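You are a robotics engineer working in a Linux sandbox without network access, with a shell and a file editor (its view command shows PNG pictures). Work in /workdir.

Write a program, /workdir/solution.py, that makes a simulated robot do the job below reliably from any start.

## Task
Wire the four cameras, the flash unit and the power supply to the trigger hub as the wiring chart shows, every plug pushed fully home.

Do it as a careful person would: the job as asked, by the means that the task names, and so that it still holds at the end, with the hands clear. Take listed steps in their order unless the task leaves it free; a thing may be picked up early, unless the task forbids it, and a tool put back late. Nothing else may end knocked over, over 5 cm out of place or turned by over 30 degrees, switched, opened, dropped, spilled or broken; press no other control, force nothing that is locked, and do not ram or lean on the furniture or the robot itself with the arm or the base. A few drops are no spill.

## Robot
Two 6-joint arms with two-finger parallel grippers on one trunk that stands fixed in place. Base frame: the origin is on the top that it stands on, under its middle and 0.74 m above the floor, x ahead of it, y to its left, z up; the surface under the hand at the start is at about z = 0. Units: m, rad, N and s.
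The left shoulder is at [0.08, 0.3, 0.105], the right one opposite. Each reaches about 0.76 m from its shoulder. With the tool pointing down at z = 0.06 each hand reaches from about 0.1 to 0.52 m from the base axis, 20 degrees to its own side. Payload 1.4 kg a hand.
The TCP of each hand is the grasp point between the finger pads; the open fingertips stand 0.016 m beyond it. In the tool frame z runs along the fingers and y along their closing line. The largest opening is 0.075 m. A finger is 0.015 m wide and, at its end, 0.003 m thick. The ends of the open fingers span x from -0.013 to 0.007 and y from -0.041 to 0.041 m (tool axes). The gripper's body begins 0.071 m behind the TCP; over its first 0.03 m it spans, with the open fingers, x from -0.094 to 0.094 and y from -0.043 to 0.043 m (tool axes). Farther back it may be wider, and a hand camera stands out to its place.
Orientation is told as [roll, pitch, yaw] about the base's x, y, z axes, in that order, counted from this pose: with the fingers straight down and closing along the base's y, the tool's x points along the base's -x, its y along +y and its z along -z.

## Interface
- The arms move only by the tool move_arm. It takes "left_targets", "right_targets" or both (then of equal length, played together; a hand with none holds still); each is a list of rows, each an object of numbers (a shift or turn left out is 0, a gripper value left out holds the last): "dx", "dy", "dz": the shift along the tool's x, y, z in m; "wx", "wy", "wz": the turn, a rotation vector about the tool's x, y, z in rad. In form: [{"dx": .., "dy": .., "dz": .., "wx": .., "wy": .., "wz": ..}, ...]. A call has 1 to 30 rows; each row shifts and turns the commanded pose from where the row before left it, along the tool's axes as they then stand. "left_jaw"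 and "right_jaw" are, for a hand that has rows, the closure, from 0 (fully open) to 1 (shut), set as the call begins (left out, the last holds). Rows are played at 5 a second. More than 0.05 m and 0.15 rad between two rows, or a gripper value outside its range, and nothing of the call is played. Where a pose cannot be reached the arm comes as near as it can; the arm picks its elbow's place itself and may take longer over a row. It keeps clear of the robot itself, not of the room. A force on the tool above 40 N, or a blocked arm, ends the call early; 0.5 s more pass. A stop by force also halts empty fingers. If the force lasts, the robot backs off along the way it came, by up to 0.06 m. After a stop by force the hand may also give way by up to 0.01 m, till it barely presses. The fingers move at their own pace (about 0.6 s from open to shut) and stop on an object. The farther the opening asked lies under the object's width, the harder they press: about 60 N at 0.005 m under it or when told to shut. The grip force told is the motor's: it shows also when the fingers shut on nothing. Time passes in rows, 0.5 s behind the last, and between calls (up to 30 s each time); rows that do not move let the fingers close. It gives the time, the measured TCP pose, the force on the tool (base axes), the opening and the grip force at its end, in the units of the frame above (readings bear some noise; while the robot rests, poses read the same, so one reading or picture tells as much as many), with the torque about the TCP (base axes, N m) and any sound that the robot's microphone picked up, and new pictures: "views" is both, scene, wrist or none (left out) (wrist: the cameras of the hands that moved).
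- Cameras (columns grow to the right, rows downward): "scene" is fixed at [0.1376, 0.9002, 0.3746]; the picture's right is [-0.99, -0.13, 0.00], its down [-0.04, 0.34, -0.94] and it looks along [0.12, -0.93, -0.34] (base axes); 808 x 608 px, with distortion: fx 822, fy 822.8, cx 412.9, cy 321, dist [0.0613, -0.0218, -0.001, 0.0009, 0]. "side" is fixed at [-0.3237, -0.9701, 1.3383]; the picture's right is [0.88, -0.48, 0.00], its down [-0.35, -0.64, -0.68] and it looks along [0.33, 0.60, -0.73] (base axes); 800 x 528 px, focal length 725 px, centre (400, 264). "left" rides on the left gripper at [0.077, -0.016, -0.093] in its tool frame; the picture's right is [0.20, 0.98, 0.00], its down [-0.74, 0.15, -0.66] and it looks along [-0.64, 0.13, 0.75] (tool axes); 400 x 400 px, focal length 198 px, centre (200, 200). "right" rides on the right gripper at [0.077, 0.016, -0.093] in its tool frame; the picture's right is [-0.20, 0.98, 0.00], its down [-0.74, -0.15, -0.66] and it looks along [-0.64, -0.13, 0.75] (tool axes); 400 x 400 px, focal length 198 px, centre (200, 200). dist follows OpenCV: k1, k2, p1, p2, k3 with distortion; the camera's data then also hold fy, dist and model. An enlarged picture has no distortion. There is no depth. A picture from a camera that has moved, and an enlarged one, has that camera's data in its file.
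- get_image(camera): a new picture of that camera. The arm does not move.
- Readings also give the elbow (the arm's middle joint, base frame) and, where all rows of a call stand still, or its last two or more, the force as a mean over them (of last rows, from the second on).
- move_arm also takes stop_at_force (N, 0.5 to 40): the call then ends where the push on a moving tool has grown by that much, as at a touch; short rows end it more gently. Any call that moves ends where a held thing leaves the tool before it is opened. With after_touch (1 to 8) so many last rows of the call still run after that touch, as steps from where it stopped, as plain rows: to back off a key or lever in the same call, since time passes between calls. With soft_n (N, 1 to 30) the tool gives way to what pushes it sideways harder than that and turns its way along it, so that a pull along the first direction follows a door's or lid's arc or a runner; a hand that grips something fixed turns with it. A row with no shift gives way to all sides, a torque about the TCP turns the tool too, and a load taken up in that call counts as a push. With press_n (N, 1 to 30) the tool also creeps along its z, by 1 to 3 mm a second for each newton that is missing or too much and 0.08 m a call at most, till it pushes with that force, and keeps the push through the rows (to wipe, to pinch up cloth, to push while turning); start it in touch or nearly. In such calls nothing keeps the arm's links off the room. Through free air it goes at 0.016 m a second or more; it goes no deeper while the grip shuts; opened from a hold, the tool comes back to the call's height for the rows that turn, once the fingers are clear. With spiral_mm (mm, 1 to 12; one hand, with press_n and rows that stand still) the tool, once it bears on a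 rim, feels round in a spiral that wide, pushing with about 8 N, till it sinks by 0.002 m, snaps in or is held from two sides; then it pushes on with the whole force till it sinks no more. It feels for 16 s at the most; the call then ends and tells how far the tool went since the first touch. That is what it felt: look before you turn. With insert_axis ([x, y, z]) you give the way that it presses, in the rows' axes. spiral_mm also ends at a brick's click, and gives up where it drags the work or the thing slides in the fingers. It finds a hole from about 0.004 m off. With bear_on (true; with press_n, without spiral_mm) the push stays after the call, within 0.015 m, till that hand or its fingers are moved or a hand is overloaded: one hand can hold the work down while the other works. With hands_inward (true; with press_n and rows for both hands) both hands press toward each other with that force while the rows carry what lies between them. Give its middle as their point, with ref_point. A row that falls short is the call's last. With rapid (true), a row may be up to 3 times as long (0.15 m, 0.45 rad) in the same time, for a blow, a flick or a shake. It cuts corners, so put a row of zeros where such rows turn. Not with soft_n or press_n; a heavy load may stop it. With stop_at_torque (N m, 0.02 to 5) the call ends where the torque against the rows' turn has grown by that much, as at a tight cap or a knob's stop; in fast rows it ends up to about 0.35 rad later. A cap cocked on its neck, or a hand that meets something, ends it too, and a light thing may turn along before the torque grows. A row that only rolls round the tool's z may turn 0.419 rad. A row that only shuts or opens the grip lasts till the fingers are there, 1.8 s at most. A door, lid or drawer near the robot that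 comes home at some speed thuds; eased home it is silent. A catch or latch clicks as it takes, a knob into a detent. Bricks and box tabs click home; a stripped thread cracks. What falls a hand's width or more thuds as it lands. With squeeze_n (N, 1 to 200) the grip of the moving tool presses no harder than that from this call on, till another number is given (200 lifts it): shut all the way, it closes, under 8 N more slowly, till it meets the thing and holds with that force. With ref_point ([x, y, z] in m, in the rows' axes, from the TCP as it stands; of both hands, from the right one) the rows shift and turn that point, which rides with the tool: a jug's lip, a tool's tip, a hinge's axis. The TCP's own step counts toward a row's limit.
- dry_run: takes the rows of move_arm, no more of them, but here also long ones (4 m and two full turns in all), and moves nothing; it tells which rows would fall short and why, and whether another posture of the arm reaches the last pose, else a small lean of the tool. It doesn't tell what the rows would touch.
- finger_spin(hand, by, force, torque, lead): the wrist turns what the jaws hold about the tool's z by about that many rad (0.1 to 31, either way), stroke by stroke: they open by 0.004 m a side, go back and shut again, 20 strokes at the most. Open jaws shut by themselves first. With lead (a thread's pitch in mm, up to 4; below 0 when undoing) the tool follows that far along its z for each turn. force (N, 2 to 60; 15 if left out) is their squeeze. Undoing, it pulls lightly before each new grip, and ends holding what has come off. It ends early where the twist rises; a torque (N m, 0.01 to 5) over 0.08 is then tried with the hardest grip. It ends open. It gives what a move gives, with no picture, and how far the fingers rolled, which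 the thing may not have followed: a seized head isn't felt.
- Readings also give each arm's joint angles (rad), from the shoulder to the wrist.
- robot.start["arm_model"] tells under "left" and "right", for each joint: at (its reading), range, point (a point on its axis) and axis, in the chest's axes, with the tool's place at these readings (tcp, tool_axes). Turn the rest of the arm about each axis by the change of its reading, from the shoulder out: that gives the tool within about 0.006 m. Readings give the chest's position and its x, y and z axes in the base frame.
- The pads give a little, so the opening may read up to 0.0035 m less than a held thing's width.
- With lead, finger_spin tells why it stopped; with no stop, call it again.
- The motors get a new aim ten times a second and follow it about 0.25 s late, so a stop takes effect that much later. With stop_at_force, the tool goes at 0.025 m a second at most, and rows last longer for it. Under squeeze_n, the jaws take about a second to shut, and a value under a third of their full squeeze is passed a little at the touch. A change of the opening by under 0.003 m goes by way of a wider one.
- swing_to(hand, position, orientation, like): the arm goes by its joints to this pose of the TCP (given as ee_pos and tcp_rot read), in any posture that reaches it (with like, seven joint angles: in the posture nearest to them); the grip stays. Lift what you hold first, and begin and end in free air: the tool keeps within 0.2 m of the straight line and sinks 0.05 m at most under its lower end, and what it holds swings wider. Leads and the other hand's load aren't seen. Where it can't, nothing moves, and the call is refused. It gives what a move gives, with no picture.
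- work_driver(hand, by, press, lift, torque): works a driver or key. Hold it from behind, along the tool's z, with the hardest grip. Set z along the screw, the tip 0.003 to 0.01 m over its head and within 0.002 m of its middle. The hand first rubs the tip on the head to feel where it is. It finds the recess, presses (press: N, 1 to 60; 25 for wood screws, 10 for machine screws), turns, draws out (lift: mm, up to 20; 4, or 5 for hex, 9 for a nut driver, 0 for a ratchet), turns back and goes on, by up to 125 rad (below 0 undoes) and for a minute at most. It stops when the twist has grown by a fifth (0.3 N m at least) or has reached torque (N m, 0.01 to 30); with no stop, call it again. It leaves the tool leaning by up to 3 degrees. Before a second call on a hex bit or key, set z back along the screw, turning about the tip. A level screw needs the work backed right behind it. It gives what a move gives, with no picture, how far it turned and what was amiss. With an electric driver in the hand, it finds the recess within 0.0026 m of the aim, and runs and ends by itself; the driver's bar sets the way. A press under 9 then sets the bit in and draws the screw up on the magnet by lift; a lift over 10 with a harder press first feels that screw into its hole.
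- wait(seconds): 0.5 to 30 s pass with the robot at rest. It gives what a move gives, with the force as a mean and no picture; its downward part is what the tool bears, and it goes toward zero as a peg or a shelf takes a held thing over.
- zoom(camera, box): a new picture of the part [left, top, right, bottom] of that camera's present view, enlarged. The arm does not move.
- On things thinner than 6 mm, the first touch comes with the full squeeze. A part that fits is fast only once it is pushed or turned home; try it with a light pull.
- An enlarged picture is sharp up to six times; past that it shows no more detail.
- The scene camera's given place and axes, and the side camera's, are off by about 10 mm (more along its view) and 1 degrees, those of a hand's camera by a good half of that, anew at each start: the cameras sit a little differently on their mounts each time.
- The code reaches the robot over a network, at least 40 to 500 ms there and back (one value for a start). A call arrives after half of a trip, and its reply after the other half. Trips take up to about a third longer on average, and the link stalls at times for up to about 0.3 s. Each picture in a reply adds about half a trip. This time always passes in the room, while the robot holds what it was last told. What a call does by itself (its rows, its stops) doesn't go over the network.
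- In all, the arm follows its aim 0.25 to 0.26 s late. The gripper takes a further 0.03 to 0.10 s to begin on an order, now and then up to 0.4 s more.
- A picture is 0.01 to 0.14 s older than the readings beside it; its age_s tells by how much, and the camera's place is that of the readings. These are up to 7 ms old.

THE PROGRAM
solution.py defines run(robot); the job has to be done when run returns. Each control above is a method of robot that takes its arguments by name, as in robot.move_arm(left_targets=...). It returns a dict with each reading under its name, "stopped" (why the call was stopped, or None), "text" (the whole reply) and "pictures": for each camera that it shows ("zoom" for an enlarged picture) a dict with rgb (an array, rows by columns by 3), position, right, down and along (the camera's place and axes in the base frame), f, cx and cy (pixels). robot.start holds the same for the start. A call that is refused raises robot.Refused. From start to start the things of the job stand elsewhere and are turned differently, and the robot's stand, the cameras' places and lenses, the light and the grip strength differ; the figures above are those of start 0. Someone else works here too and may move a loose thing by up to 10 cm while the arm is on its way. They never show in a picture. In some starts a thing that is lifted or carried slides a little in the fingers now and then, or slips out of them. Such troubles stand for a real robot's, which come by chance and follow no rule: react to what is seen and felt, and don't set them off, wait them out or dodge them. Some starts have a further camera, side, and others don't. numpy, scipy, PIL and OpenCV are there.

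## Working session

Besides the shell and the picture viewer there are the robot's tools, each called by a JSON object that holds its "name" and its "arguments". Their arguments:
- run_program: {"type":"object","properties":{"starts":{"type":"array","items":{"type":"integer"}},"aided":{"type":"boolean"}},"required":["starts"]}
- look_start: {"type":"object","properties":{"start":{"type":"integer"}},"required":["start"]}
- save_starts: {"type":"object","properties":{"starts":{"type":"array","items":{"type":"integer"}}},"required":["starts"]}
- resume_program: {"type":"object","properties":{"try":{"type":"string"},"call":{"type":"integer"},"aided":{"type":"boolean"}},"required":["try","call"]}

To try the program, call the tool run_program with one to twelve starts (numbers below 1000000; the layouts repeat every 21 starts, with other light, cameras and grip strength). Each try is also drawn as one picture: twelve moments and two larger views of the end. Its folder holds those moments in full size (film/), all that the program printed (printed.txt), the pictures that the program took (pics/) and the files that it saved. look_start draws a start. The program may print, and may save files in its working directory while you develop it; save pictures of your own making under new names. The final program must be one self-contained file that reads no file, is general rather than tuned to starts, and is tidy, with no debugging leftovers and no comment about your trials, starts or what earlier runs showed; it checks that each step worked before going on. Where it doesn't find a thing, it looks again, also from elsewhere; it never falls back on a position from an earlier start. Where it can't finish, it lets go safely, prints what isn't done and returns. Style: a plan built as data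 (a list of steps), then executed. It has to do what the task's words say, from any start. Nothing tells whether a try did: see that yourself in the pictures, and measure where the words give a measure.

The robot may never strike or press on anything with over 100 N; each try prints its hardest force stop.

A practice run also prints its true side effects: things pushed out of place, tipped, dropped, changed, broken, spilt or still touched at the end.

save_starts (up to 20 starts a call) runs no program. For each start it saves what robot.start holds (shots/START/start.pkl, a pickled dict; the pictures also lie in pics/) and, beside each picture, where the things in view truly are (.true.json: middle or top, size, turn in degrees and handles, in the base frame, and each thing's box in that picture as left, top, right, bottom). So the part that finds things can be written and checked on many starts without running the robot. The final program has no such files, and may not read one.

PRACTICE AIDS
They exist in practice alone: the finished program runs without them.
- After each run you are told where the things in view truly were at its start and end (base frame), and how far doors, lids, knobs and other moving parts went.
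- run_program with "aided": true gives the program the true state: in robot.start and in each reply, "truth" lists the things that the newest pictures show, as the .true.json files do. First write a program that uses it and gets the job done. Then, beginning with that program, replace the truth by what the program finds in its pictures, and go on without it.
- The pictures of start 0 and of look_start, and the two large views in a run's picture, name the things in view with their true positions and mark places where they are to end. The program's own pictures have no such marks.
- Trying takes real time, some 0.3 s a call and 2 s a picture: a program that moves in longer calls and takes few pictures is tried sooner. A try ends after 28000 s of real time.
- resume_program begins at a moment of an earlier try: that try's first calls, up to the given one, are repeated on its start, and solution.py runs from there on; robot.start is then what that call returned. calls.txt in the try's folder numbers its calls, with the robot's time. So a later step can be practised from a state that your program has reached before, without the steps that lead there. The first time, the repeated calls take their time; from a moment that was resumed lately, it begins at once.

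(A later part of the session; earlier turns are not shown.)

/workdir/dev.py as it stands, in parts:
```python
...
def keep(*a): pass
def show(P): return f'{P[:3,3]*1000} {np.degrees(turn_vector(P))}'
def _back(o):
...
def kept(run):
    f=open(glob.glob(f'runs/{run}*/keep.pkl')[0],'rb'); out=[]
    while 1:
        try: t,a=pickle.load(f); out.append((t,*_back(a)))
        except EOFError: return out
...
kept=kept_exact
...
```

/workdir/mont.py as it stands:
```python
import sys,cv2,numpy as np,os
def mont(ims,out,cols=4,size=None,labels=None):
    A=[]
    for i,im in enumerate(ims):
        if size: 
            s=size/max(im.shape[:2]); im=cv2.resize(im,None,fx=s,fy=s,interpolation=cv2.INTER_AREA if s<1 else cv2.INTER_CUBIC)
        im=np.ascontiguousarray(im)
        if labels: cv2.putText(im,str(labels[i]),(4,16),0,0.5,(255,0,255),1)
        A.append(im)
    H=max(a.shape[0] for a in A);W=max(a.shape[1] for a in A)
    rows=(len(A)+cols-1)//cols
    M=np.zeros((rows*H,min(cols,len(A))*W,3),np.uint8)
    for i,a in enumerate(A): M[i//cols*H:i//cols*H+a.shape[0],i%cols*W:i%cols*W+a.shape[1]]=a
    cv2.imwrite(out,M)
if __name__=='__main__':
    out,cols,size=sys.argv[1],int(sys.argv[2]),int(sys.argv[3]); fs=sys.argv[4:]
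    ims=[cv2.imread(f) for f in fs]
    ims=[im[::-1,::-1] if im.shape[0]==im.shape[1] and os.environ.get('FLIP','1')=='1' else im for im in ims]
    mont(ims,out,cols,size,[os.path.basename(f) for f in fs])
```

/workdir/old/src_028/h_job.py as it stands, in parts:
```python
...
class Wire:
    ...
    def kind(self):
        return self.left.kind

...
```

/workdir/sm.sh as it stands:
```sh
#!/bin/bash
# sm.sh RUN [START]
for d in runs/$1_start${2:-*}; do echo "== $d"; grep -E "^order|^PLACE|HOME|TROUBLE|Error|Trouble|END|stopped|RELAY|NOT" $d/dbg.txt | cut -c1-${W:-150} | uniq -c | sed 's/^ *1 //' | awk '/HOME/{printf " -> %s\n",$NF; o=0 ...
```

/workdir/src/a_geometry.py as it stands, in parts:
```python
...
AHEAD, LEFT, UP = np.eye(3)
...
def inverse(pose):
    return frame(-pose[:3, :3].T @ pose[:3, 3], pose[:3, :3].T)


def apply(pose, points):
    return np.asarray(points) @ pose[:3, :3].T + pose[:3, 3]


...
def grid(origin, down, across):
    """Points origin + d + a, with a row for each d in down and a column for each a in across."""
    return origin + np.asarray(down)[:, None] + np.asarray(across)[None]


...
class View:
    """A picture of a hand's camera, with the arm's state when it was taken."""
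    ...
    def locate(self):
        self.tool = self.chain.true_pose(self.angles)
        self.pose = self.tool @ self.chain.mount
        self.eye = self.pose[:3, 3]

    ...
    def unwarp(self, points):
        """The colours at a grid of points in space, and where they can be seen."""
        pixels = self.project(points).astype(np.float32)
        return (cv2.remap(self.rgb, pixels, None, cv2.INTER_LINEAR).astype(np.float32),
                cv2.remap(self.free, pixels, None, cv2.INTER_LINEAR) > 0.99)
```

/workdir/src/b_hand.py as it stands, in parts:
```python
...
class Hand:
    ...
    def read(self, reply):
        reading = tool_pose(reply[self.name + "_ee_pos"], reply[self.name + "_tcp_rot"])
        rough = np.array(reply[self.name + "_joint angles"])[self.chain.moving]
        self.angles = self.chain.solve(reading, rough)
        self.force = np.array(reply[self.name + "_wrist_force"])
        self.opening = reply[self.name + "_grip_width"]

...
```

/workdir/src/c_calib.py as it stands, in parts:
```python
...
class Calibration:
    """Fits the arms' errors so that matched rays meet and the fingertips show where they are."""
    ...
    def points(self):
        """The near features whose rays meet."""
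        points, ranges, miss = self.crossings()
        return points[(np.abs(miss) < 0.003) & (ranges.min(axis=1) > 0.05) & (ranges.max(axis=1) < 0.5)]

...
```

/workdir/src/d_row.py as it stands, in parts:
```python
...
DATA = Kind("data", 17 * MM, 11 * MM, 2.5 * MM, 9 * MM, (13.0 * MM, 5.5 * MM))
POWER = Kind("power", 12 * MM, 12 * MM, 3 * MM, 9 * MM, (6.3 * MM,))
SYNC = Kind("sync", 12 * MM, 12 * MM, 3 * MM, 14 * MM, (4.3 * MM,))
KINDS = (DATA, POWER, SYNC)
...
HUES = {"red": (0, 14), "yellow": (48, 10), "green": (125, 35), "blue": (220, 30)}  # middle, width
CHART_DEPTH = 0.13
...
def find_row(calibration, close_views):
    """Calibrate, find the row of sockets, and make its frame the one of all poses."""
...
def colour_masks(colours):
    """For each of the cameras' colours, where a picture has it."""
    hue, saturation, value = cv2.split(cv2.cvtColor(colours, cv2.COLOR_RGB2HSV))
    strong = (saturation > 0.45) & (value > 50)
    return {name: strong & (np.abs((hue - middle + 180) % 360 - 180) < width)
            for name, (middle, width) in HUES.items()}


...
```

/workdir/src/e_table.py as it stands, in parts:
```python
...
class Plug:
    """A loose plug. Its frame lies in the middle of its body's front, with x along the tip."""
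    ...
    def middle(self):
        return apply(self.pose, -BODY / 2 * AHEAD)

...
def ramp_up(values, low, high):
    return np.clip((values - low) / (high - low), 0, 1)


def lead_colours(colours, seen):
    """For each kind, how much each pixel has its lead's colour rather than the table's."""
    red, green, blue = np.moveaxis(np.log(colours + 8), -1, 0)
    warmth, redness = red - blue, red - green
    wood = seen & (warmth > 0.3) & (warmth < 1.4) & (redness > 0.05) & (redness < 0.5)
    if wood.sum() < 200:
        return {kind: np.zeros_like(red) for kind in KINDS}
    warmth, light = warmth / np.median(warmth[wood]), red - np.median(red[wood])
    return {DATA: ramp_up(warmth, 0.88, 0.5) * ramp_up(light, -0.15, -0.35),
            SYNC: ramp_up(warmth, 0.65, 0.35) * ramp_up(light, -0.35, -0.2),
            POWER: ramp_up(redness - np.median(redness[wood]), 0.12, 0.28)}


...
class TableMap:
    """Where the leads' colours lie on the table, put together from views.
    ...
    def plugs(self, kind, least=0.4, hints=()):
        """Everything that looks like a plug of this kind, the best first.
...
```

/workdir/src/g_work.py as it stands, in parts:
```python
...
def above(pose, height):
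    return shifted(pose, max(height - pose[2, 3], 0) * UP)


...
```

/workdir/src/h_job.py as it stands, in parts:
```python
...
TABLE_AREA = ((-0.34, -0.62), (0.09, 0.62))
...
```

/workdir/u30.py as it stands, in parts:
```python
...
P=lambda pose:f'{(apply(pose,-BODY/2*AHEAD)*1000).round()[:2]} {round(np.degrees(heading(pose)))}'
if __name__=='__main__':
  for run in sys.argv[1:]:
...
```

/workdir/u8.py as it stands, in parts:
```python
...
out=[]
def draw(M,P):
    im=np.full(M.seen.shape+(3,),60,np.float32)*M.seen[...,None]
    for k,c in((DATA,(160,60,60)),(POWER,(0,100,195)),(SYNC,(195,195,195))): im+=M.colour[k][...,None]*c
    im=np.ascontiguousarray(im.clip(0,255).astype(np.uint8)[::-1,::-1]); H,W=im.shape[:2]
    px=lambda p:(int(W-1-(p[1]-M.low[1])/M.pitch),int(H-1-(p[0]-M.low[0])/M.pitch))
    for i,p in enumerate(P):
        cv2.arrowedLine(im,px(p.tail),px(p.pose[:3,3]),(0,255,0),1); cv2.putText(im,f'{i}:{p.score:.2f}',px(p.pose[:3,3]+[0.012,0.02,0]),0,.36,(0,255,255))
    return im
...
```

```bash
cd /workdir; tail -4 runs/031_start57/dbg.txt | cut -c1-300; for s in 43 48 46 42; do ./sm.sh 031 $s | head -40; done
```

```text
Refused: row 8 steps farther than a row can; nothing moved

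END 1005 cpu 64
== runs/031_start43
order 13.89 [('yellow', -25), ('green', 95), ('red', 210), ('power', 242), ('blue', -168), ('flash', -290)]
PLACE data [-112.5  -90.     5.5] 0 -> camera 3 from the left right -0.5 1000 -> 1
PLACE data [-85.  -23.8   5.5] 20 -> CAM 4 right -0.5 141 -> 1
RELAY power [-53.8 173.7   6. ] -5 -> [-82.5 173.7   6. ] -6 left -0.5 0.026 0.0 POWER
PLACE data [-32.5  95.    5.5] -25 -> camera 2 from the left left -0.5 155 -> 1
PLACE data [-62.5  33.7   5.5] -30 -> CAM 2 left -0.5 94 -> 1
RELAY power [-50.  241.2   6. ] -5 -> [-57.5 278.7   6. ] 6 left -0.5 0.026 0.0 the supply's OUT
PLACE data [-121.3  142.5    5.5] -5 -> CAM 1 left -0.5 6 -> 1
PLACE data [-108.8  210.     5.5] 20 -> camera 1 from the left left -0.5 54 -> 1
PLACE power [-55.  268.7   6. ] 5 -> the supply's OUT left -0.5 42 -> 1
RELAY power [-57.5 163.7   6. ] -15 -> [-82.5 188.7   6. ] -31 left -0.5 0.05 0 POWER
PLACE power [-77.5 181.2   6. ] -30 -> POWER left -0.5 19 -> 1
PLACE data [-165.  -228.8    5.5] -35 -> camera 4 from the left right -0.5 83 -> 1
PLACE data [-101.3 -231.3    5.5] -60 -> CAM 3 right -0.5 3
TROUBLE the fingers do not hold the plug by its sides
RELAY data [ -77.5 -236.3    5.5] -50 -> [ -82.5 -173.8    5.5] 15 right -0.5 0.05 0 CAM 3
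RELAY data [ -56.3 -200.     5.5] -10 -> [ -82.5 -187.5    5.5] 11 right -0.5 0.05 0 CAM 3
RELAY data [ -66.3 -210.     5.5] -15 -> [ -82.5 -185.     5.5] 12 right -0.5 0.05 0 CAM 3
PLACE data [ -68.8 -180.     5.5] 10 -> CAM 3 right -0.5 16
TROUBLE the plug lies otherwise than it seemed
PLACE data [ -65.5 -180.2    9.3] 9 -> CAM 3 right -0.6 16
TROUBLE the fingers did not get hold of the plug alone
PLACE data [ -67.5 -167.5    5.5] 10 -> CAM 3 right -0.6 4
TROUBLE the plug lies otherwise than it seemed
RELAY data [ -61.8 -167.4    8.2] 13 -> [ -70.  -104.9    5.5] 27 right -0.5 0.05 0 CAM 3
RELAY data [ -58.8 -153.8    5.5] 25 -> [ -57.5 -103.8    5.5] 21 right -0.5 0.05 0 CAM 3
TROUBLE the fingers did not get hold of the plug alone
RELAY data [ -31.3 -153.8    5.5] 20 -> [-70.  -91.3   5.5] 31 right -0.5 0.076 0 CAM 3
TROUBLE the fingers did not get hold of the plug alone
RELAY data [ -28.8 -156.3    5.5] 20 -> [-70.  -81.3   5.5] 34 right -0.5 0.076 0 CAM 3
TROUBLE the fingers did not get hold of the plug alone
RELAY data [ -26.3 -158.8    5.5] 20 -> [-70.  -83.8   5.5] 33 right -0.5 0.076 0 CAM 3
TROUBLE the fingers did not get hold of the plug alone
RELAY data [ -26.3 -158.8    5.5] 25 -> [-70.  -83.8   5.5] 33 right -0.5 0.076 0 CAM 3
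TROUBLE the fingers did not get hold of the plug alone
RELAY data [ -23.8 -155.     5.5] 35 -> [-70.  -92.5   5.5] 31 right -0.5 0.076 0 CAM 3
TROUBLE the fingers did not get hold of the plug alone
      2 TROUBLE no hand can take the plug as it lies
NOT DONE 9
== runs/031_start48
order 10.19 [('green', 91), ('blue', -45), ('yellow', -43), ('flash', -311), ('red', 239), ('power', 352)]
PLACE data [-83.8  26.2   5.5] 20 -> CAM 2 left -0.5 1000 -> 1
RELAY data [-30.  -43.8   5.5] 0 -> [-57.5 -18.8   5.5] 7 left -0.5 0.026 0.0 CAM 3
RELAY data [-45.  -25.    5.5] 15 -> [-57.5 -50.    5.5] 9 left -0.5 0.026 0.0 CAM 3
RELAY data [-55.  -47.5   5.5] 0 -> [-57.5 -22.5   5.5] 7 left -0.5 0.026 0.0 CAM 3
RELAY data [-57.5 -27.5   5.5] 20 -> [-57.5 -52.5   5.5] 13 left -0.5 0.026 0.0 CAM 3
RELAY data [-55.  -52.5   5.5] 5 -> [-57.5 -27.5   5.5] 12 left -0.5 0.026 0.0 CAM 3
PLACE data [-100.   -41.3    5.5] -15 -> CAM 4 right -0.5 61 -> 1
PLACE data [-92.5 102.5   5.5] 40 -> camera 2 from the left left -0.5 83 -> 1
PLACE data [ -37.5 -111.3    5.5] 5 -> camera 4 from the left right -0.5 51 -> 1
RELAY data [-53.8 -53.8   5.5] 5 -> [ -57.5 -116.3    5.5] 17 right -0.5 0.05 0 CAM 3
TROUBLE the fingers did not get hold of the plug alone
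RELAY data [-61.3 -50.    5.5] 25 -> [ -57.5 -125.     5.5] 15 right -0.5 0.05 0 CAM 3
PLACE data [ -57.5 -123.8    5.5] 15 -> CAM 3 right -0.5 64 -> 1
PLACE data [-138.8 -127.5    5.5] -65 -> camera 3 from the left left -0.6 11
TROUBLE the lead is caught
PLACE data [-126.3 -120.     5.5] -50 -> camera 3 from the left right -0.5 23 -> 1
PLACE sync [ -72.5 -310.     6. ] 15 -> FLASH right -0.5 85
END 1060 cpu 71
== runs/031_start46
TROUBLE a power plug is not to be seen
TROUBLE the chart could not be read
TROUBLE a power plug is not to be seen
NOT DONE 0
END 402 cpu 58
== runs/031_start42
order 10.23 [('yellow', -5), ('green', 80), ('red', 195), ('power', 379), ('blue', -165), ('flash', -316)]
PLACE data [-77.5 -65.    5.5] -25 -> camera 3 from the left right -0.5 1000 -> 1
PLACE data [-43.8  -7.5   5.5] 0 -> CAM 4 right -0.5 158 -> 1
PLACE data [-103.8   78.7    5.5] -10 -> camera 2 from the left left -0.5 143 -> 1
PLACE data [-136.3  -80.     5.5] -80 -> CAM 2 left -0.5 5
TROUBLE the fingers do not hold the plug by its sides
PLACE data [-136.3  -62.5    5.5] -75 -> CAM 2 left -0.5 11 -> 1
PLACE data [-182.5  138.7    5.5] -30 -> CAM 1 left -0.5 28
TROUBLE the left arm stopped: out of reach
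      3 TROUBLE clearing the left arm stopped: out of reach
TROUBLE the left arm stopped: out of reach
      3 TROUBLE clearing the left arm stopped: out of reach
TROUBLE the left arm stopped: out of reach
      3 TROUBLE clearing the left arm stopped: out of reach
TROUBLE the left arm stopped: out of reach
      3 TROUBLE clearing the left arm stopped: out of reach
TROUBLE the left arm stopped: out of reach
      3 TROUBLE clearing the left arm stopped: out of reach
TROUBLE the left arm stopped: out of reach
      3 TROUBLE clearing the left arm stopped: out of reach
TROUBLE the left arm stopped: out of reach
      3 TROUBLE clearing the left arm stopped: out of reach
TROUBLE the left arm stopped: out of reach
      3 TROUBLE clearing the left arm stopped: out of reach
TROUBLE the left arm stopped: out of reach
      3 TROUBLE clearing the left arm stopped: out of reach
TROUBLE the left arm stopped: out of reach
      3 TROUBLE clearing the left arm stopped: out of reach
TROUBLE the left arm stopped: out of reach
      3 TROUBLE clearing the left arm stopped: out of reach
TROUBLE the left arm stopped: out of reach
      3 TROUBLE clearing the left arm stopped: out of reach
TROUBLE the left arm stopped: out of reach
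      3 TROUBLE clearing the left arm stopped: out of reach
TROUBLE the left arm stopped: out of reach
      3 TROUBLE clearing the left arm stopped: out of reach
TROUBLE the left arm stopped: out of reach
      3 TROUBLE clearing the left arm stopped: out of reach
TROUBLE the left arm stopped: out of reach
```

```bash
cd /workdir && head -30 runs/031_start46/dbg.txt | cut -c1-250; sed -n 60,179p src/d_row.py
```

```text
  pairing [15.7, 37.6, 59.9]
TROUBLE a power plug is not to be seen
TROUBLE the chart could not be read
  pairing [15.8, 38.0, 60.5]
TROUBLE a power plug is not to be seen
NOT DONE 0
END 402 cpu 58
    seen = ndimage.binary_erosion(seen, iterations=3, border_value=1)
    light = cv2.GaussianBlur(np.log(colours.max(axis=2) + 15), (0, 0), 0.25 * MM / pitch)
    down, across = np.gradient(light, pitch / MM)
    scale = (seen / (np.hypot(across, down) + 0.15)).astype(np.float32)
    kernels = outline_kernels(kind, pitch)
    likeness = sum(cv2.filter2D(slope * scale, -1, kernel)
                   for slope, kernel in zip((across, down), kernels))
    return likeness, cv2.filter2D(seen.astype(np.float32), -1, np.hypot(*kernels))


def front_plane(points):
    """A frame on the upright plane on which most low features lie, its x pointing away."""
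    points = points[(points[:, 2] > 0.015) & (points[:, 2] < 0.065) & (points[:, 0] > 0.3)]
    edges, slopes = np.arange(0.3, 0.62, 0.0005), np.arange(-0.3, 0.3, 0.002)
    votes = [np.histogram(points[:, 0] - slope * points[:, 1], edges)[0] for slope in slopes]
    i, j = peak(ndimage.gaussian_filter1d(np.array(votes, float), 2))
    near = np.abs(points[:, 0] - slopes[i] * points[:, 1] - edges[j]) < 0.002
    if near.sum() < 15:
        raise Trouble("the devices' front faces were not found")
    slope, distance = np.polyfit(points[near, 1], points[near, 0], 1)
    return frame(distance * AHEAD, turn(-np.arctan(slope) * UP))


def row_on_plane(views, plane):
    """The row's frame: where on the plane the pattern of the twelve sockets fits best."""
    pitch = 0.5 * MM
    ys, zs = np.arange(-0.48, 0.48, pitch), np.arange(0.025, 0.07, pitch)
    points = apply(plane, grid(0, np.outer(zs, UP), np.outer(ys, LEFT)))
    best = {kind: ndimage.maximum_filter(
        np.max([socket_likeness(view, points, kind, pitch)[0] for view in views], axis=0), 9)
        for kind in KINDS}
    score = sum(np.roll(best[socket.kind], -round(socket.y / pitch), axis=1) for socket in SOCKETS)
    i, j = peak(ndimage.gaussian_filter(score, 3))
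    return plane @ frame(ys[j] * LEFT + (zs[i] - SOCKET_HEIGHT) * UP)


def socket_sightings(views, row):
    """Each clear sight of a socket: the view's number, the socket and the ray in camera axes."""
    pitch, sightings = 0.2 * MM, []
    steps = np.arange(-80, 81) * pitch
    near = np.hypot(*np.meshgrid(steps, steps)) < 0.007
    for (number, view), socket in itertools.product(enumerate(views), SOCKETS):
        sight = socket.place - apply(inverse(row), view.eye)
        if np.linalg.norm(sight) / view.focal > 0.9 * MM or unit(sight)[0] < 0.5:
            continue
        points = apply(row, grid(socket.place, np.outer(steps, UP), np.outer(steps, LEFT)))
        likeness, shown = socket_likeness(view, points, socket.kind, pitch)
        best = peak(likeness * near)
        if likeness[best] > 0.4 and shown[best] > 0.95:
            sightings.append((number, socket, view.directions(view.project(points[best]))))
    return sightings


def find_row(calibration, close_views):
    """Calibrate, find the row of sockets, and make its frame the one of all poses."""
    calibration.fit(np.geomspace(0.08, 0.002, 24))
    row = row_on_plane(close_views, front_plane(calibration.points()))
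    for _ in range(2):
        sightings = socket_sightings(calibration.views, row)
        if len({socket for _, socket, _ in sightings}) < 6:
            raise Trouble("too few sockets were seen")
        numbers, sockets, rays = map(np.array, zip(*sightings))
        places = np.array([socket.place for socket in sockets])

        def moved(change):
            return row @ nudge([*change[:4], 0, change[4]])

        def misfit(poses, change):
            seen = (poses[numbers, :3, :3] @ rays[..., None])[..., 0]
            miss = np.cross(unit(apply(moved(change), places) - poses[numbers, :3, 3]), seen) / 0.0015
            return (miss / (1 + np.sum(miss ** 2, axis=1, keepdims=True) / 9) ** 0.25).ravel()

        row = moved(calibration.fit([0.002] * 4, np.zeros(5), misfit))
    for chain in calibration.tips:
        chain.world = inverse(row)
    for view in calibration.views:
        view.locate()


def colour_masks(colours):
    """For each of the cameras' colours, where a picture has it."""
    hue, saturation, value = cv2.split(cv2.cvtColor(colours, cv2.COLOR_RGB2HSV))
    strong = (saturation > 0.45) & (value > 50)
    return {name: strong & (np.abs((hue - middle + 180) % 360 - 180) < width)
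            for name, (middle, width) in HUES.items()}


def camera_sockets(views):
    """The cameras' sockets, by the colour of the face round each."""
    counts = np.zeros((len(CAMERAS), len(HUES)))
    around = np.linspace(-0.015, 0.015, 15)
    for (i, socket), view in itertools.product(enumerate(CAMERAS), views):
        if unit(socket.place - view.eye)[0] > 0.5:
            colours, seen = view.unwarp(grid(socket.place, np.outer(around, UP), np.outer(around, LEFT)))
            counts[i] += [np.sum(mask & seen) for mask in colour_masks(colours).values()]
    if sorted(counts.argmax(axis=1)) != list(range(len(HUES))):
        raise Trouble("the cameras' colours could not be told apart")
    return {list(HUES)[best]: socket for best, socket in zip(counts.argmax(axis=1), CAMERAS)}


def chart_order(views):
    """The cameras' colours as the chart lists them against CAM 1 to CAM 4, from the top down."""
    zs, ys = np.arange(0.09, 0.34, 0.002), np.arange(-0.25, 0.25, 0.002)
    points = grid(CHART_DEPTH * AHEAD, np.outer(zs, UP), np.outer(ys, LEFT))
    above = dict.fromkeys(itertools.permutations(HUES, 2), 0)
    for view in views:
        if view.eye[2] < 0.1:
            continue
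        colours, seen = view.unwarp(points)
        heights = {name: np.median(np.nonzero(mask & seen)[0])
                   for name, mask in colour_masks(colours).items() if np.sum(mask & seen) > 50}
        for upper, lower in itertools.permutations(heights, 2):
            above[upper, lower] += np.sign(heights[upper] - heights[lower])
    order = max(itertools.permutations(HUES),
                key=lambda order: sum(above[pair] for pair in itertools.combinations(order, 2)))
    if min(above[pair] for pair in zip(order, order[1:])) <= 0:
        raise Trouble("the chart could not be read")
    return order
```

```bash
cd /workdir && sed -n 17,156p src/c_calib.py
```

```text
def mask_gripper(view, model):
    """Mark the gripper in a view, after a full view of the same camera in which it is marked."""
    scale = model.focal / view.focal
    warp = np.c_[scale * np.eye(2), model.centre - scale * view.centre]
    view.free = cv2.warpAffine(model.free, warp, view.free.shape, borderMode=cv2.BORDER_REPLICATE,
                               flags=cv2.INTER_LINEAR | cv2.WARP_INVERSE_MAP)
    return view


def finger_sections(opening):
    """The corners of each finger's sections, in tool axes."""
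    return np.array([[[(x, FINGERTIP[1] + side * (opening / 2 + y), z) for x in (near, far)
                       for y in (inner, outer)] for z, near, far, inner, outer in FINGER]
                     for side in (-1, 1)])


def mask_fingers(view, opening):
    """Mark the fingers in a view, from their shape."""
    covered = np.zeros(view.free.shape, np.uint8)
    for finger in view.pixels(apply(inverse(view.chain.mount), finger_sections(opening))):
        for part in (finger[:2], finger[1:3]):
            cv2.fillConvexPoly(covered, cv2.convexHull(part.reshape(-1, 2).round().astype(np.int32)), 1)
    view.free = view.free * ~ndimage.binary_dilation(covered, iterations=2)
    return view


def fingertip_rays(views):
    """Rays to the two fingertips, in the camera's axes, the one at the tool's -y first."""
    dark = gripper_silhouette(views)
    middle = int(views[0].pixels(inverse(views[0].chain.mount)[:3, 3])[0])
    tips = []
    for columns in (slice(0, middle), slice(middle, None)):
        half = np.zeros_like(dark)
        half[:, columns] = dark[:, columns]
        rows, cols = np.nonzero(half)
        end = rows <= rows.min() + 3
        tips.append((cols[end].mean(), rows[end].mean() - 2))
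    return views[0].directions(tips)


def cross_rays(poses, rays):
    """Where pairs of rays come closest, how far along each that is, and the angle they miss by."""
    origins = poses[:, :, :3, 3]
    rays = (poses[:, :, :3, :3] @ rays[..., None])[..., 0]
    base, normal = origins[:, 1] - origins[:, 0], np.cross(rays[:, 0], rays[:, 1])
    ranges = np.stack([np.sum(np.cross(base, rays[:, 1 - k]) * normal, axis=1) for k in (0, 1)], 1)
    ranges /= np.sum(normal ** 2, axis=1, keepdims=True) + 1e-12
    slope = np.linalg.norm(np.cross(base[:, None], rays), axis=(1, 2))
    points = (origins + ranges[..., None] * rays).mean(axis=1)
    return points, ranges, np.sum(base * normal, axis=1) / (slope + 1e-9)


def features(view):
    """Rays to a view's small features, in the camera's axes, and their descriptions."""
    scale = 2 if view.focal < 300 else 1
    grey = cv2.resize(cv2.cvtColor(view.rgb, cv2.COLOR_RGB2GRAY), None, fx=scale, fy=scale,
                      interpolation=cv2.INTER_CUBIC)
    free = cv2.resize((view.free > 0.99).astype(np.uint8), None, fx=scale, fy=scale)
    points, descriptions = cv2.SIFT_create(900, contrastThreshold=0.02).detectAndCompute(grey, free)
    small = [i for i, point in enumerate(points) if point.size < 8 * scale]
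    pixels = (np.array([points[i].pt for i in small]).reshape(-1, 2) + 0.25) / scale - 0.5
    return view.directions(pixels), unit(descriptions[small]) if small else None


def matched_rays(views):
    """Features seen in two views: the views' numbers and the two rays in camera axes."""
    found, matches = [features(view) for view in views], []
    for a, b in itertools.combinations(range(len(views)), 2):
        (rays_a, looks_a), (rays_b, looks_b) = found[a], found[b]
        if np.linalg.norm(views[a].eye - views[b].eye) < 0.03 or min(len(rays_a), len(rays_b)) < 8:
            continue
        unlike = 1 - looks_a @ looks_b.T
        partner, best = unlike.argmin(axis=1), unlike.min(axis=1)
        unlike[np.arange(len(partner)), partner] = 1
        for i in np.nonzero(best < 0.5 * unlike.min(axis=1))[0]:
            matches.append((a, b, *rays_a[i], *rays_b[partner[i]]))
    matches = np.random.default_rng(0).permutation(np.array(matches).reshape(-1, 8))
    return matches[:, :2].astype(int), matches[:, 2:].reshape(-1, 2, 3)


class Calibration:
    """Fits the arms' errors so that matched rays meet and the fingertips show where they are."""

    def __init__(self, views, tips):
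        self.views, self.tips = views, tips
        self.pairs, self.rays = matched_rays(views)
        if len(self.pairs) < 100:
            raise Trouble("the pictures have too little in common")

    def poses(self):
        poses = np.empty((len(self.views), 4, 4))
        for chain in self.tips:
            own = [i for i, view in enumerate(self.views) if view.chain is chain]
            poses[own] = chain.true_pose(np.array([self.views[i].angles for i in own])) @ chain.mount
        return poses

    def crossings(self):
        return cross_rays(self.poses()[self.pairs], self.rays)

    def points(self):
        """The near features whose rays meet."""
        points, ranges, miss = self.crossings()
        return points[(np.abs(miss) < 0.003) & (ranges.min(axis=1) > 0.05) & (ranges.max(axis=1) < 0.5)]

    def sample(self, width):
        """A few fitting matches for each pair of views, with their weights."""
        _, ranges, miss = self.crossings()
        usable = (ranges.min(axis=1) > 0.05) & (ranges.max(axis=1) < 0.9) & (np.abs(miss) < 4 * width)
        pair = self.pairs @ (len(self.views), 1)
        chosen = np.concatenate([np.nonzero(usable & (pair == p))[0][:8] for p in np.unique(pair)])
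        return self.pairs[chosen], self.rays[chosen], 1 / np.sqrt(width * 0.003) / (1 + (miss[chosen] / width) ** 2)

    def fit(self, widths, guess=(), more=lambda poses, unknowns: []):
        """One round for each tolerated miss; more gives the misfits of further unknowns."""
        count = len(self.tips) * len(ERROR_SPREAD)
        ends = [FINGERTIP + side * (FULL_OPENING + FINGER[0, 4]) / 2 * LEFT for side in (-1, 1)]

        def misfit(unknowns, pairs, rays, weights):
            parts = []
            for chain, errors in zip(self.tips, unknowns[:count].reshape(len(self.tips), -1)):
                chain.errors = errors.copy()
                tips = unit(apply(inverse(chain.mount), ends)) - self.tips[chain]
                parts += [tips.ravel() / 0.001, errors / ERROR_SPREAD]
            poses = self.poses()
            miss = cross_rays(poses[pairs], rays)[2]
            return np.concatenate([miss * weights, *parts, more(poses, unknowns[count:])])

        unknowns = np.concatenate([chain.errors for chain in self.tips] + [guess])
        for width in widths:
            sample = self.sample(width)
            misfits = misfit(unknowns, *sample)
            slopes = [(misfit(unknowns + step, *sample) - misfits) / 1e-6 for step in 1e-6 * np.eye(len(unknowns))]
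            unknowns = unknowns - np.linalg.lstsq(np.transpose(slopes), misfits, rcond=None)[0]
            misfit(unknowns, *sample)
        for view in self.views:
            view.locate()
        return unknowns[count:]
```

```bash
cd /workdir && cat > u39.py <<'E'
from dev import *
from u8 import draw
run=sys.argv[1]; K=kept(run); out=[]
for e in K:
    if e[0]!='survey': continue
    _,views,tips=e; n=len(views)//2; T={}
    for k in(0,1):
        c=views[k*n].chain; T[c]=tips[k]
        for v in views[k*n:(k+1)*n]: v.chain=c
    C=Calibration(views,T); find_row(C,[v for v in views if v.focal>300]); R=inverse(views[0].chain.world); print('row',show(R),[np.round(c.errors[:6]*1000) for c in T])
    tv=[v for k in (0,1) for v in views[k*n+6:k*n+10]]; M=TableMap(tv,*TABLE_AREA); P=[p for k in KINDS for p in M.plugs(k,0.2)]
    print([(p.kind.name,(p.middle[:2]*1000).round().tolist(),round(p.score,2)) for p in P if p.kind is POWER])
    out.append(draw(M,P))
    if len(out)==1: raw=[cv2.resize(v.rgb[...,::-1],None,fx=.6,fy=.6) for v in views[:10]+views[n:n+6]]
mont(out,'v/a.png',2); mont(raw,'v/b.png',8)
E
rm -f v/a.png v/b.png; python u39.py 031_start46
```

```text
row [425.06 147.08  -3.94] [0.04 0.   1.15] [array([-17.,   9., -11.,  67.,  17.,  73.]), array([ 29.,  -4.,   1.,  -5.,  34., -23.])]
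[('power', [-148.0, 202.0], 0.46), ('power', [-111.0, 261.0], 0.34), ('power', [-228.0, 241.0], 0.26), ('power', [-194.0, 227.0], 0.26), ('power', [-136.0, 277.0], 0.24)]
row [423.85 145.81  -4.15] [-0.09 -0.    0.97] [array([-12.,  10.,  -8.,  63.,  17.,  76.]), array([ 33.,  -9.,   6.,  -5.,  35., -23.])]
[('power', [-139.0, 197.0], 0.97), ('power', [-95.0, 254.0], 0.58), ('power', [-245.0, 254.0], 0.28), ('power', [-180.0, 221.0], 0.25), ('power', [-141.0, 284.0], 0.23)]
row [424.42 147.23  -2.62] [-0.07 -0.    1.15] [array([-18.,   5., -12.,  69.,  16.,  66.]), array([ 35.,   0.,  -5.,  -2.,  37., -21.])]
[('power', [-103.0, 255.0], 0.73), ('power', [-149.0, 204.0], 0.39), ('power', [-198.0, 227.0], 0.34), ('power', [-230.0, 244.0], 0.29), ('power', [-131.0, 275.0], 0.25)]
```

View /workdir/v/a.png

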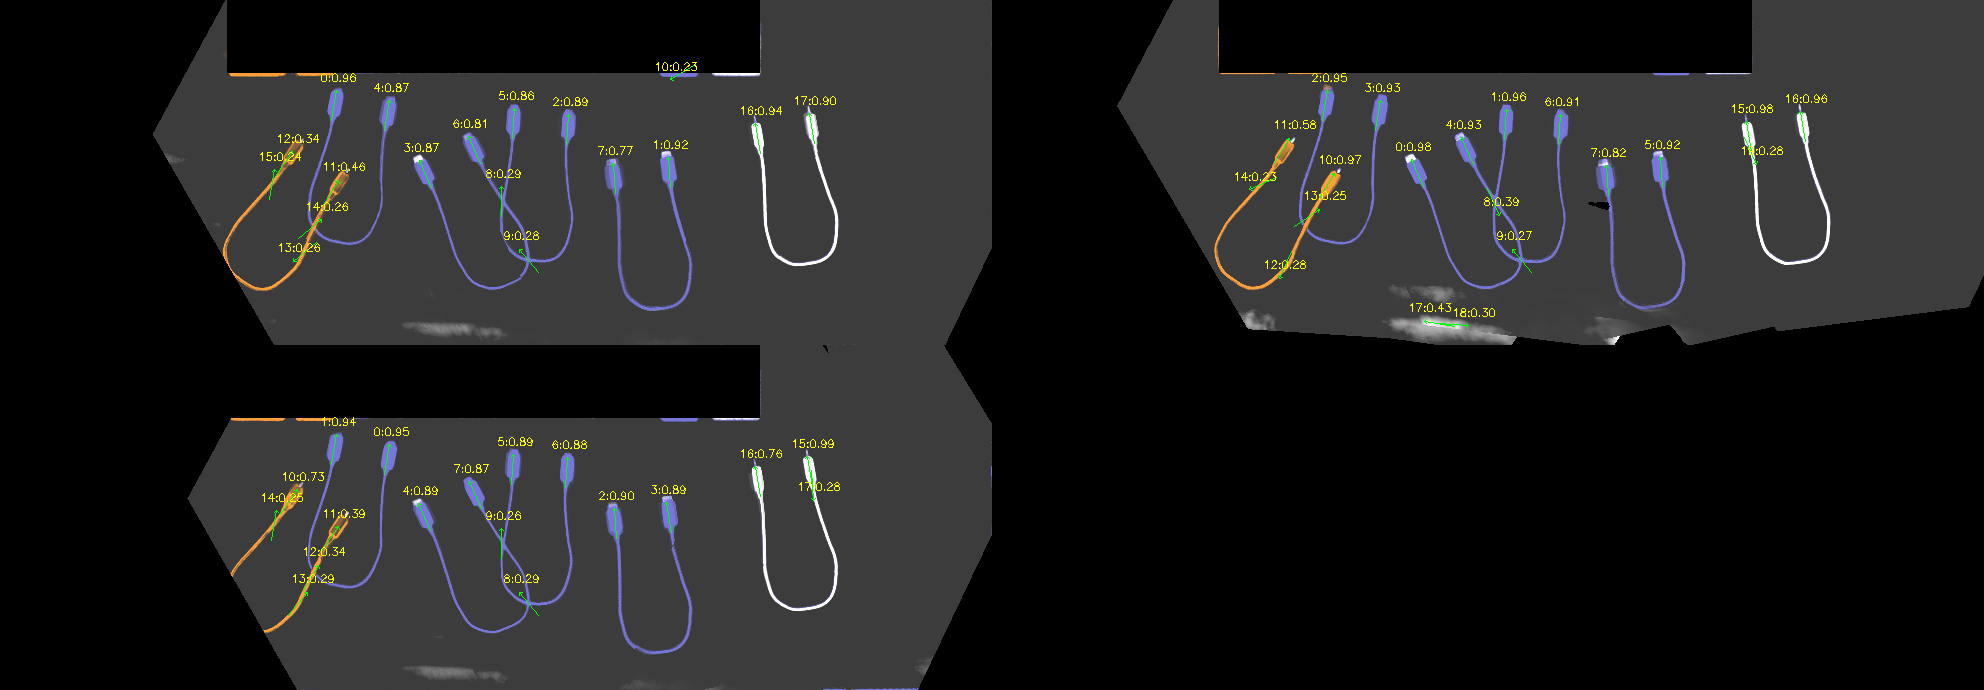

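View /workdir/v/b.png

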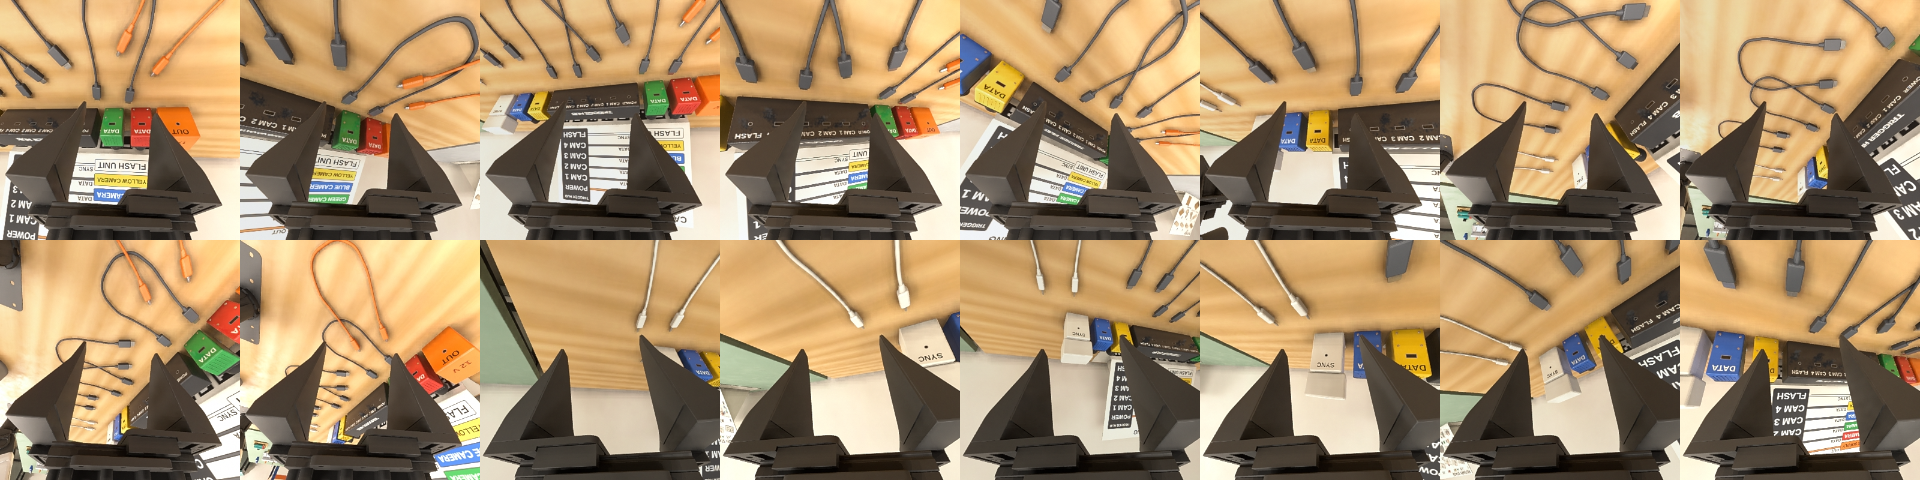

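```bash
cd /workdir && cat > u40.py <<'E'
# collects, for every run, survey table views and the power plugs' poses
from dev import *
import dev,io,contextlib
D={}
for run in sorted(glob.glob('runs/029_start*')+glob.glob('runs/03[01]_start*')):
    run=run[5:]; f=open(f'runs/{run}/keep.pkl','rb'); E=[]
    try:
        while len(E)<3:
            t,a=pickle.load(f); E.append((t,*dev._back(a)))
            if t=='table': break
    except EOFError: pass
    if E[-1][0]=='table': D[run]=(E[-1][1],[(p.kind.name,p.pose) for p in E[-1][3]],None)
    else:
        for n_,e in enumerate(E):
            _,views,tips=e; n=len(views)//2; T={}
            for k in(0,1):
                c=views[k*n].chain; T[c]=tips[k]
                for v in views[k*n:(k+1)*n]: v.chain=c
            C=Calibration(views,T); find_row(C,[v for v in views if v.focal>300])
            tv=[v for k in (0,1) for v in views[k*n+6:k*n+10]]; M=TableMap(tv,*TABLE_AREA)
            D[run+f'_{n_}']=(tv,[(p.kind.name,p.pose) for k,c in zip(KINDS,(8,2,2)) for p in M.plugs(k,0.2)[:c]],views)
pickle.dump({r:([dict(v.__dict__,chain=None) for v in V],P) for r,(V,P,_) in D.items()},open('v/tables.pkl','wb'))
print(len(D))
E
python u40.py; cat > u41.py <<'E'
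from dev import *
def tables():
    out={}
    for r,(V,P) in pickle.load(open('v/tables.pkl','rb')).items():
        vs=[]
        for d in V: v=View.__new__(View); v.__dict__.update(d); vs.append(v)
        out[r]=(vs,[Plug(next(k for k in KINDS if k.name==n),p) for n,p in P])
    return out
if __name__=='__main__':
    out=[]
    for r,(V,P) in tables().items():
        M=TableMap(V,*TABLE_AREA); F=M.plugs(POWER,0.2); sc=[round(p.score,2) for p in F[:3]]
        if sc[1]>0.8: continue
        for p in [p for p in P if p.kind is POWER]:
            pts=apply(p.pose,grid(0.003*UP,np.outer(np.arange(0.02,-0.06,-0.0005),AHEAD),np.outer(np.arange(0.02,-0.02,-0.0005),LEFT)))
            v=min([v for v in V if v.unwarp(pts)[1][50:90].mean()>0.9] or V,key=lambda v:np.linalg.norm(v.eye-p.middle)); c,_=v.unwarp(pts)
            print(r,sc,'plug',np.median(c[50:90,34:46].reshape(-1,3),0),'wood',np.median(np.r_[c[:,:12],c[:,-12:]].reshape(-1,3),0))
            im=np.ascontiguousarray(cv2.resize(c[...,::-1].astype(np.uint8),None,fx=1.5,fy=1.5)); cv2.putText(im,r[9:],(2,12),0,.4,(0,0,0)); out.append(im)
    mont(out,'v/a.png',14)
E
rm -f v/a.png; python u41.py
```

```text
38
030_start27 [0.88, 0.64, 0.3] plug [252.5 147.   71. ] wood [237. 179. 116.]
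030_start27 [0.88, 0.64, 0.3] plug [253. 144.  71.] wood [224. 169. 108.]
030_start29 [0.75, 0.67, 0.35] plug [254. 148.  75.] wood [234. 172. 111.]
030_start29 [0.75, 0.67, 0.35] plug [255. 153.  82.] wood [239. 178. 116.]
030_start32 [0.96, 0.55, 0.3] plug [255. 160.  85.] wood [249. 194. 129.]
030_start32 [0.96, 0.55, 0.3] plug [254. 137.  52.] wood [197. 152. 100.]
031_start46_0 [0.46, 0.34, 0.26] plug [254. 166.  93.] wood [237. 184. 126.]
031_start46_0 [0.46, 0.34, 0.26] plug [254. 175. 102.] wood [248. 191. 126.]
031_start46_1 [0.97, 0.58, 0.28] plug [249. 147.  78.] wood [219. 169. 114.]
031_start46_1 [0.97, 0.58, 0.28] plug [255. 160.  92.] wood [233. 179. 118.]
031_start46_2 [0.73, 0.39, 0.34] plug [254. 156.  76.] wood [234. 178. 115.]
031_start46_2 [0.73, 0.39, 0.34] plug [254. 171. 100.] wood [245. 191. 130.]
```

View /workdir/v/a.png

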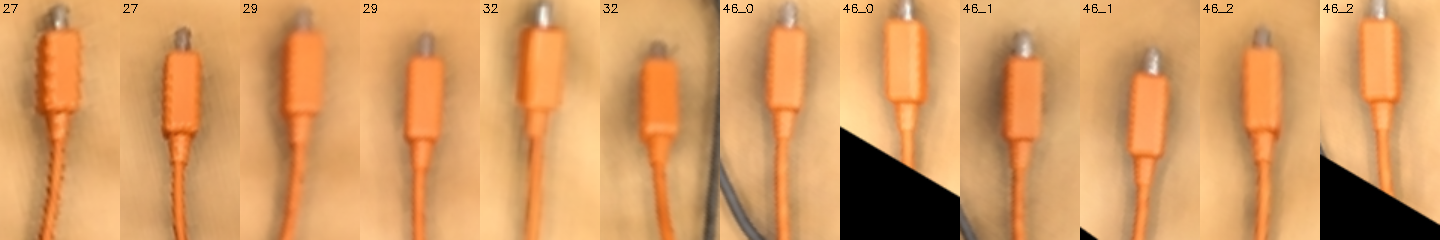

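```bash
cd /workdir && cat > u42.py <<'E'
from u41 import *
import dev
T=tables()
def variant(k,w,lo,hi):
    def lead_colours(colours, seen):
        red, green, blue = np.moveaxis(np.log(colours + 8), -1, 0)
        warmth, redness = red - blue, red - green
        wood = seen & (warmth > 0.3) & (warmth < 1.4) & (redness > 0.05) & (redness < 0.5)
        if wood.sum() < 200: return {kind: np.zeros_like(red) for kind in KINDS}
        o=redness+w*(green-blue); o=o-np.median(o[wood])+k*ramp_up(colours[...,0],245,254)
        return {DATA:0*o,SYNC:0*o,POWER:ramp_up(o,lo,hi)}
    return lead_colours
from multiprocessing import Pool
def ev(a):
    dev.lead_colours=variant(*a); S=[]
    for r,(V,P) in T.items():
        M=TableMap(V[:4],(-0.3,0.05),(0.09,0.55)); F=M.plugs(POWER,0.1); tp=[p for p in P if p.kind is POWER]
        tr=[max([f.score for f in F if np.linalg.norm(f.middle-p.middle)<0.012],default=0) for p in tp]
        fa=max([f.score for f in F if all(np.linalg.norm(f.middle-p.middle)>0.012 for p in tp)],default=0)
        clutter=np.mean(M.colour[POWER][M.seen&(M.points[...,0]<-0.01)])
        S.append((min(tr),fa,clutter))
    S=np.array(S); return a,np.sort(S[:,0])[:6],np.sort(S[:,1])[-3:],np.sort(S[:,2])[[0,19,-2,-1]]*100
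with Pool(4) as p:
    for r in p.map(ev,[(0,0,.12,.28),(0,0,.08,.2),(0.07,0,.12,.28),(0.1,0,.12,.28),(0,0.5,.13,.28),(0,1,.15,.32),(0.07,0.5,.15,.3),(0.1,0.5,.16,.32),(0.05,0.5,.13,.26),(0.1,1,.2,.38),(0.07,0.3,.13,.26),(0.07,0,.11,.22)]): print(*r)
E
nproc; time python u42.py
```

```text
2
(0, 0, 0.12, 0.28) [0.   0.31 0.36 0.49 0.57 0.63] [0.4  0.42 0.43] [1.24 1.86 2.14 2.46]
(0, 0, 0.08, 0.2) [0.52 0.56 0.91 0.93 0.94 0.94] [0.48 0.5  0.5 ] [1.42 2.19 2.63 2.9 ]
(0.07, 0, 0.12, 0.28) [0.51 0.56 0.81 0.87 0.88 0.9 ] [0.38 0.4  0.42] [1.24 1.93 2.18 2.46]
(0.1, 0, 0.12, 0.28) [0.59 0.71 0.81 0.89 0.92 0.95] [0.38 0.4  0.42] [1.24 1.95 2.46 2.63]
(0, 0.5, 0.13, 0.28) [0.57 0.61 0.69 0.88 0.93 0.94] [0.47 0.49 0.49] [1.42 2.08 2.48 2.72]
(0, 1, 0.15, 0.32) [0.68 0.69 0.73 0.92 0.95 0.95] [0.48 0.48 0.49] [1.48 2.16 2.88 2.92]
(0.07, 0.5, 0.15, 0.3) [0.67 0.84 0.95 0.96 0.97 0.97] [0.43 0.45 0.48] [1.38 2.04 2.6  2.62]
(0.1, 0.5, 0.16, 0.32) [0.   0.72 0.95 0.96 0.98 0.98] [0.42 0.47 0.88] [1.35 2.01 2.55 2.74]
(0.05, 0.5, 0.13, 0.26) [0.   0.75 0.95 0.96 0.97 0.98] [0.49 0.49 0.89] [1.43 2.12 2.77 2.88]
(0.1, 1, 0.2, 0.38) [0.   0.29 0.95 0.95 0.97 0.97] [0.48 0.8  0.89] [1.38 2.04 2.56 2.73]
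(0.07, 0.3, 0.13, 0.26) [0.   0.73 0.95 0.97 0.98 0.98] [0.45 0.46 0.88] [1.38 2.07 2.68 2.73]
(0.07, 0, 0.11, 0.22) [0.   0.66 0.95 0.97 0.97 0.98] [0.44 0.47 0.86] [1.35 2.08 2.7  2.71]
real	1m18.060s
user	2m27.688s
sys	0m2.519s
```

```bash
cd /workdir && python - <<'E'
p='src/e_table.py'; s=open(p).read()
a='''    warmth, light = warmth / np.median(warmth[wood]), red - np.median(red[wood])
'''
b='''    orange = 0.6 * redness + 0.4 * warmth
    clipped = ramp_up(colours[..., 0], 245, 254)  # there is more red than such a pixel tells
    warmth, light = warmth / np.median(warmth[wood]), red - np.median(red[wood])
'''
assert a in s; s=s.replace(a,b)
a="POWER: ramp_up(redness - np.median(redness[wood]), 0.12, 0.28)}"
assert a in s; s=s.replace(a,"POWER: ramp_up(orange - np.median(orange[wood]) + 0.07 * clipped, 0.14, 0.29)}")
open(p,'w').write(s)
E
cat > u43.py <<'E'
from u41 import *
import dev
from multiprocessing import Pool
T=tables()
def ev(r):
    M=TableMap(T[r][0],*TABLE_AREA); o=r
    for k,n in zip(KINDS,(8,2,2)):
        F=M.plugs(k,0.1); o+=f' | {F[n-1].score:.2f} {F[n].score:.2f}'
    run=r[:11] if r[:11][-1]!='_' else r[:10]
    f=open(f'runs/{run}/keep.pkl','rb')
    for _ in range(int(r[-1])+1 if r.count('_')==2 else 1): t,a=pickle.load(f)
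    views,_=dev._back(a); n=len(views)//2
    for k,c in((0,0),(1,4)):
        tv=T[r][0][c]
    ch=pickle.load(f) if r.count('_')==1 else None
    if ch is None: return o
    tv=dev._back(ch[1])[0]
    for k in(0,1):
        for v in views[k*n:(k+1)*n]: v.chain=tv[4*k].chain; v.locate()
    zs, ys = np.arange(0.09, 0.34, 0.002), np.arange(-0.25, 0.25, 0.002)
    points = grid(CHART_DEPTH * AHEAD, np.outer(zs, UP), np.outer(ys, LEFT)); above = dict.fromkeys(itertools.permutations(HUES, 2), 0); H={}
    for view in views:
        if view.eye[2] < 0.1: continue
        colours, seen = view.unwarp(points)
        heights = {name: np.median(np.nonzero(mask & seen)[0]) for name, mask in colour_masks(colours).items() if np.sum(mask & seen) > 50}
        for upper, lower in itertools.permutations(heights, 2): above[upper, lower] += np.sign(heights[upper] - heights[lower])
    order=['red','green','blue','yellow']
    return o+' chart '+str([int(above[p]) for p in zip(order,order[1:])])
with Pool(2) as p: print('\n'.join(p.map(ev,list(T))))
E
python u43.py
```

```text
multiprocessing.pool.RemoteTraceback: 
"""
Traceback (most recent call last):
  File "/workdir/u43.py", line 8, in ev
    F=M.plugs(k,0.1); o+=f' | {F[n-1].score:.2f} {F[n].score:.2f}'
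                                                  ~^^^
IndexError: list index out of range
"""

The above exception was the direct cause of the following exception:

Traceback (most recent call last):
  File "/workdir/u43.py", line 29, in <module>
    with Pool(2) as p: print('\n'.join(p.map(ev,list(T))))
                                       ~~~~~^^^^^^^^^^^^
IndexError: list index out of range
```

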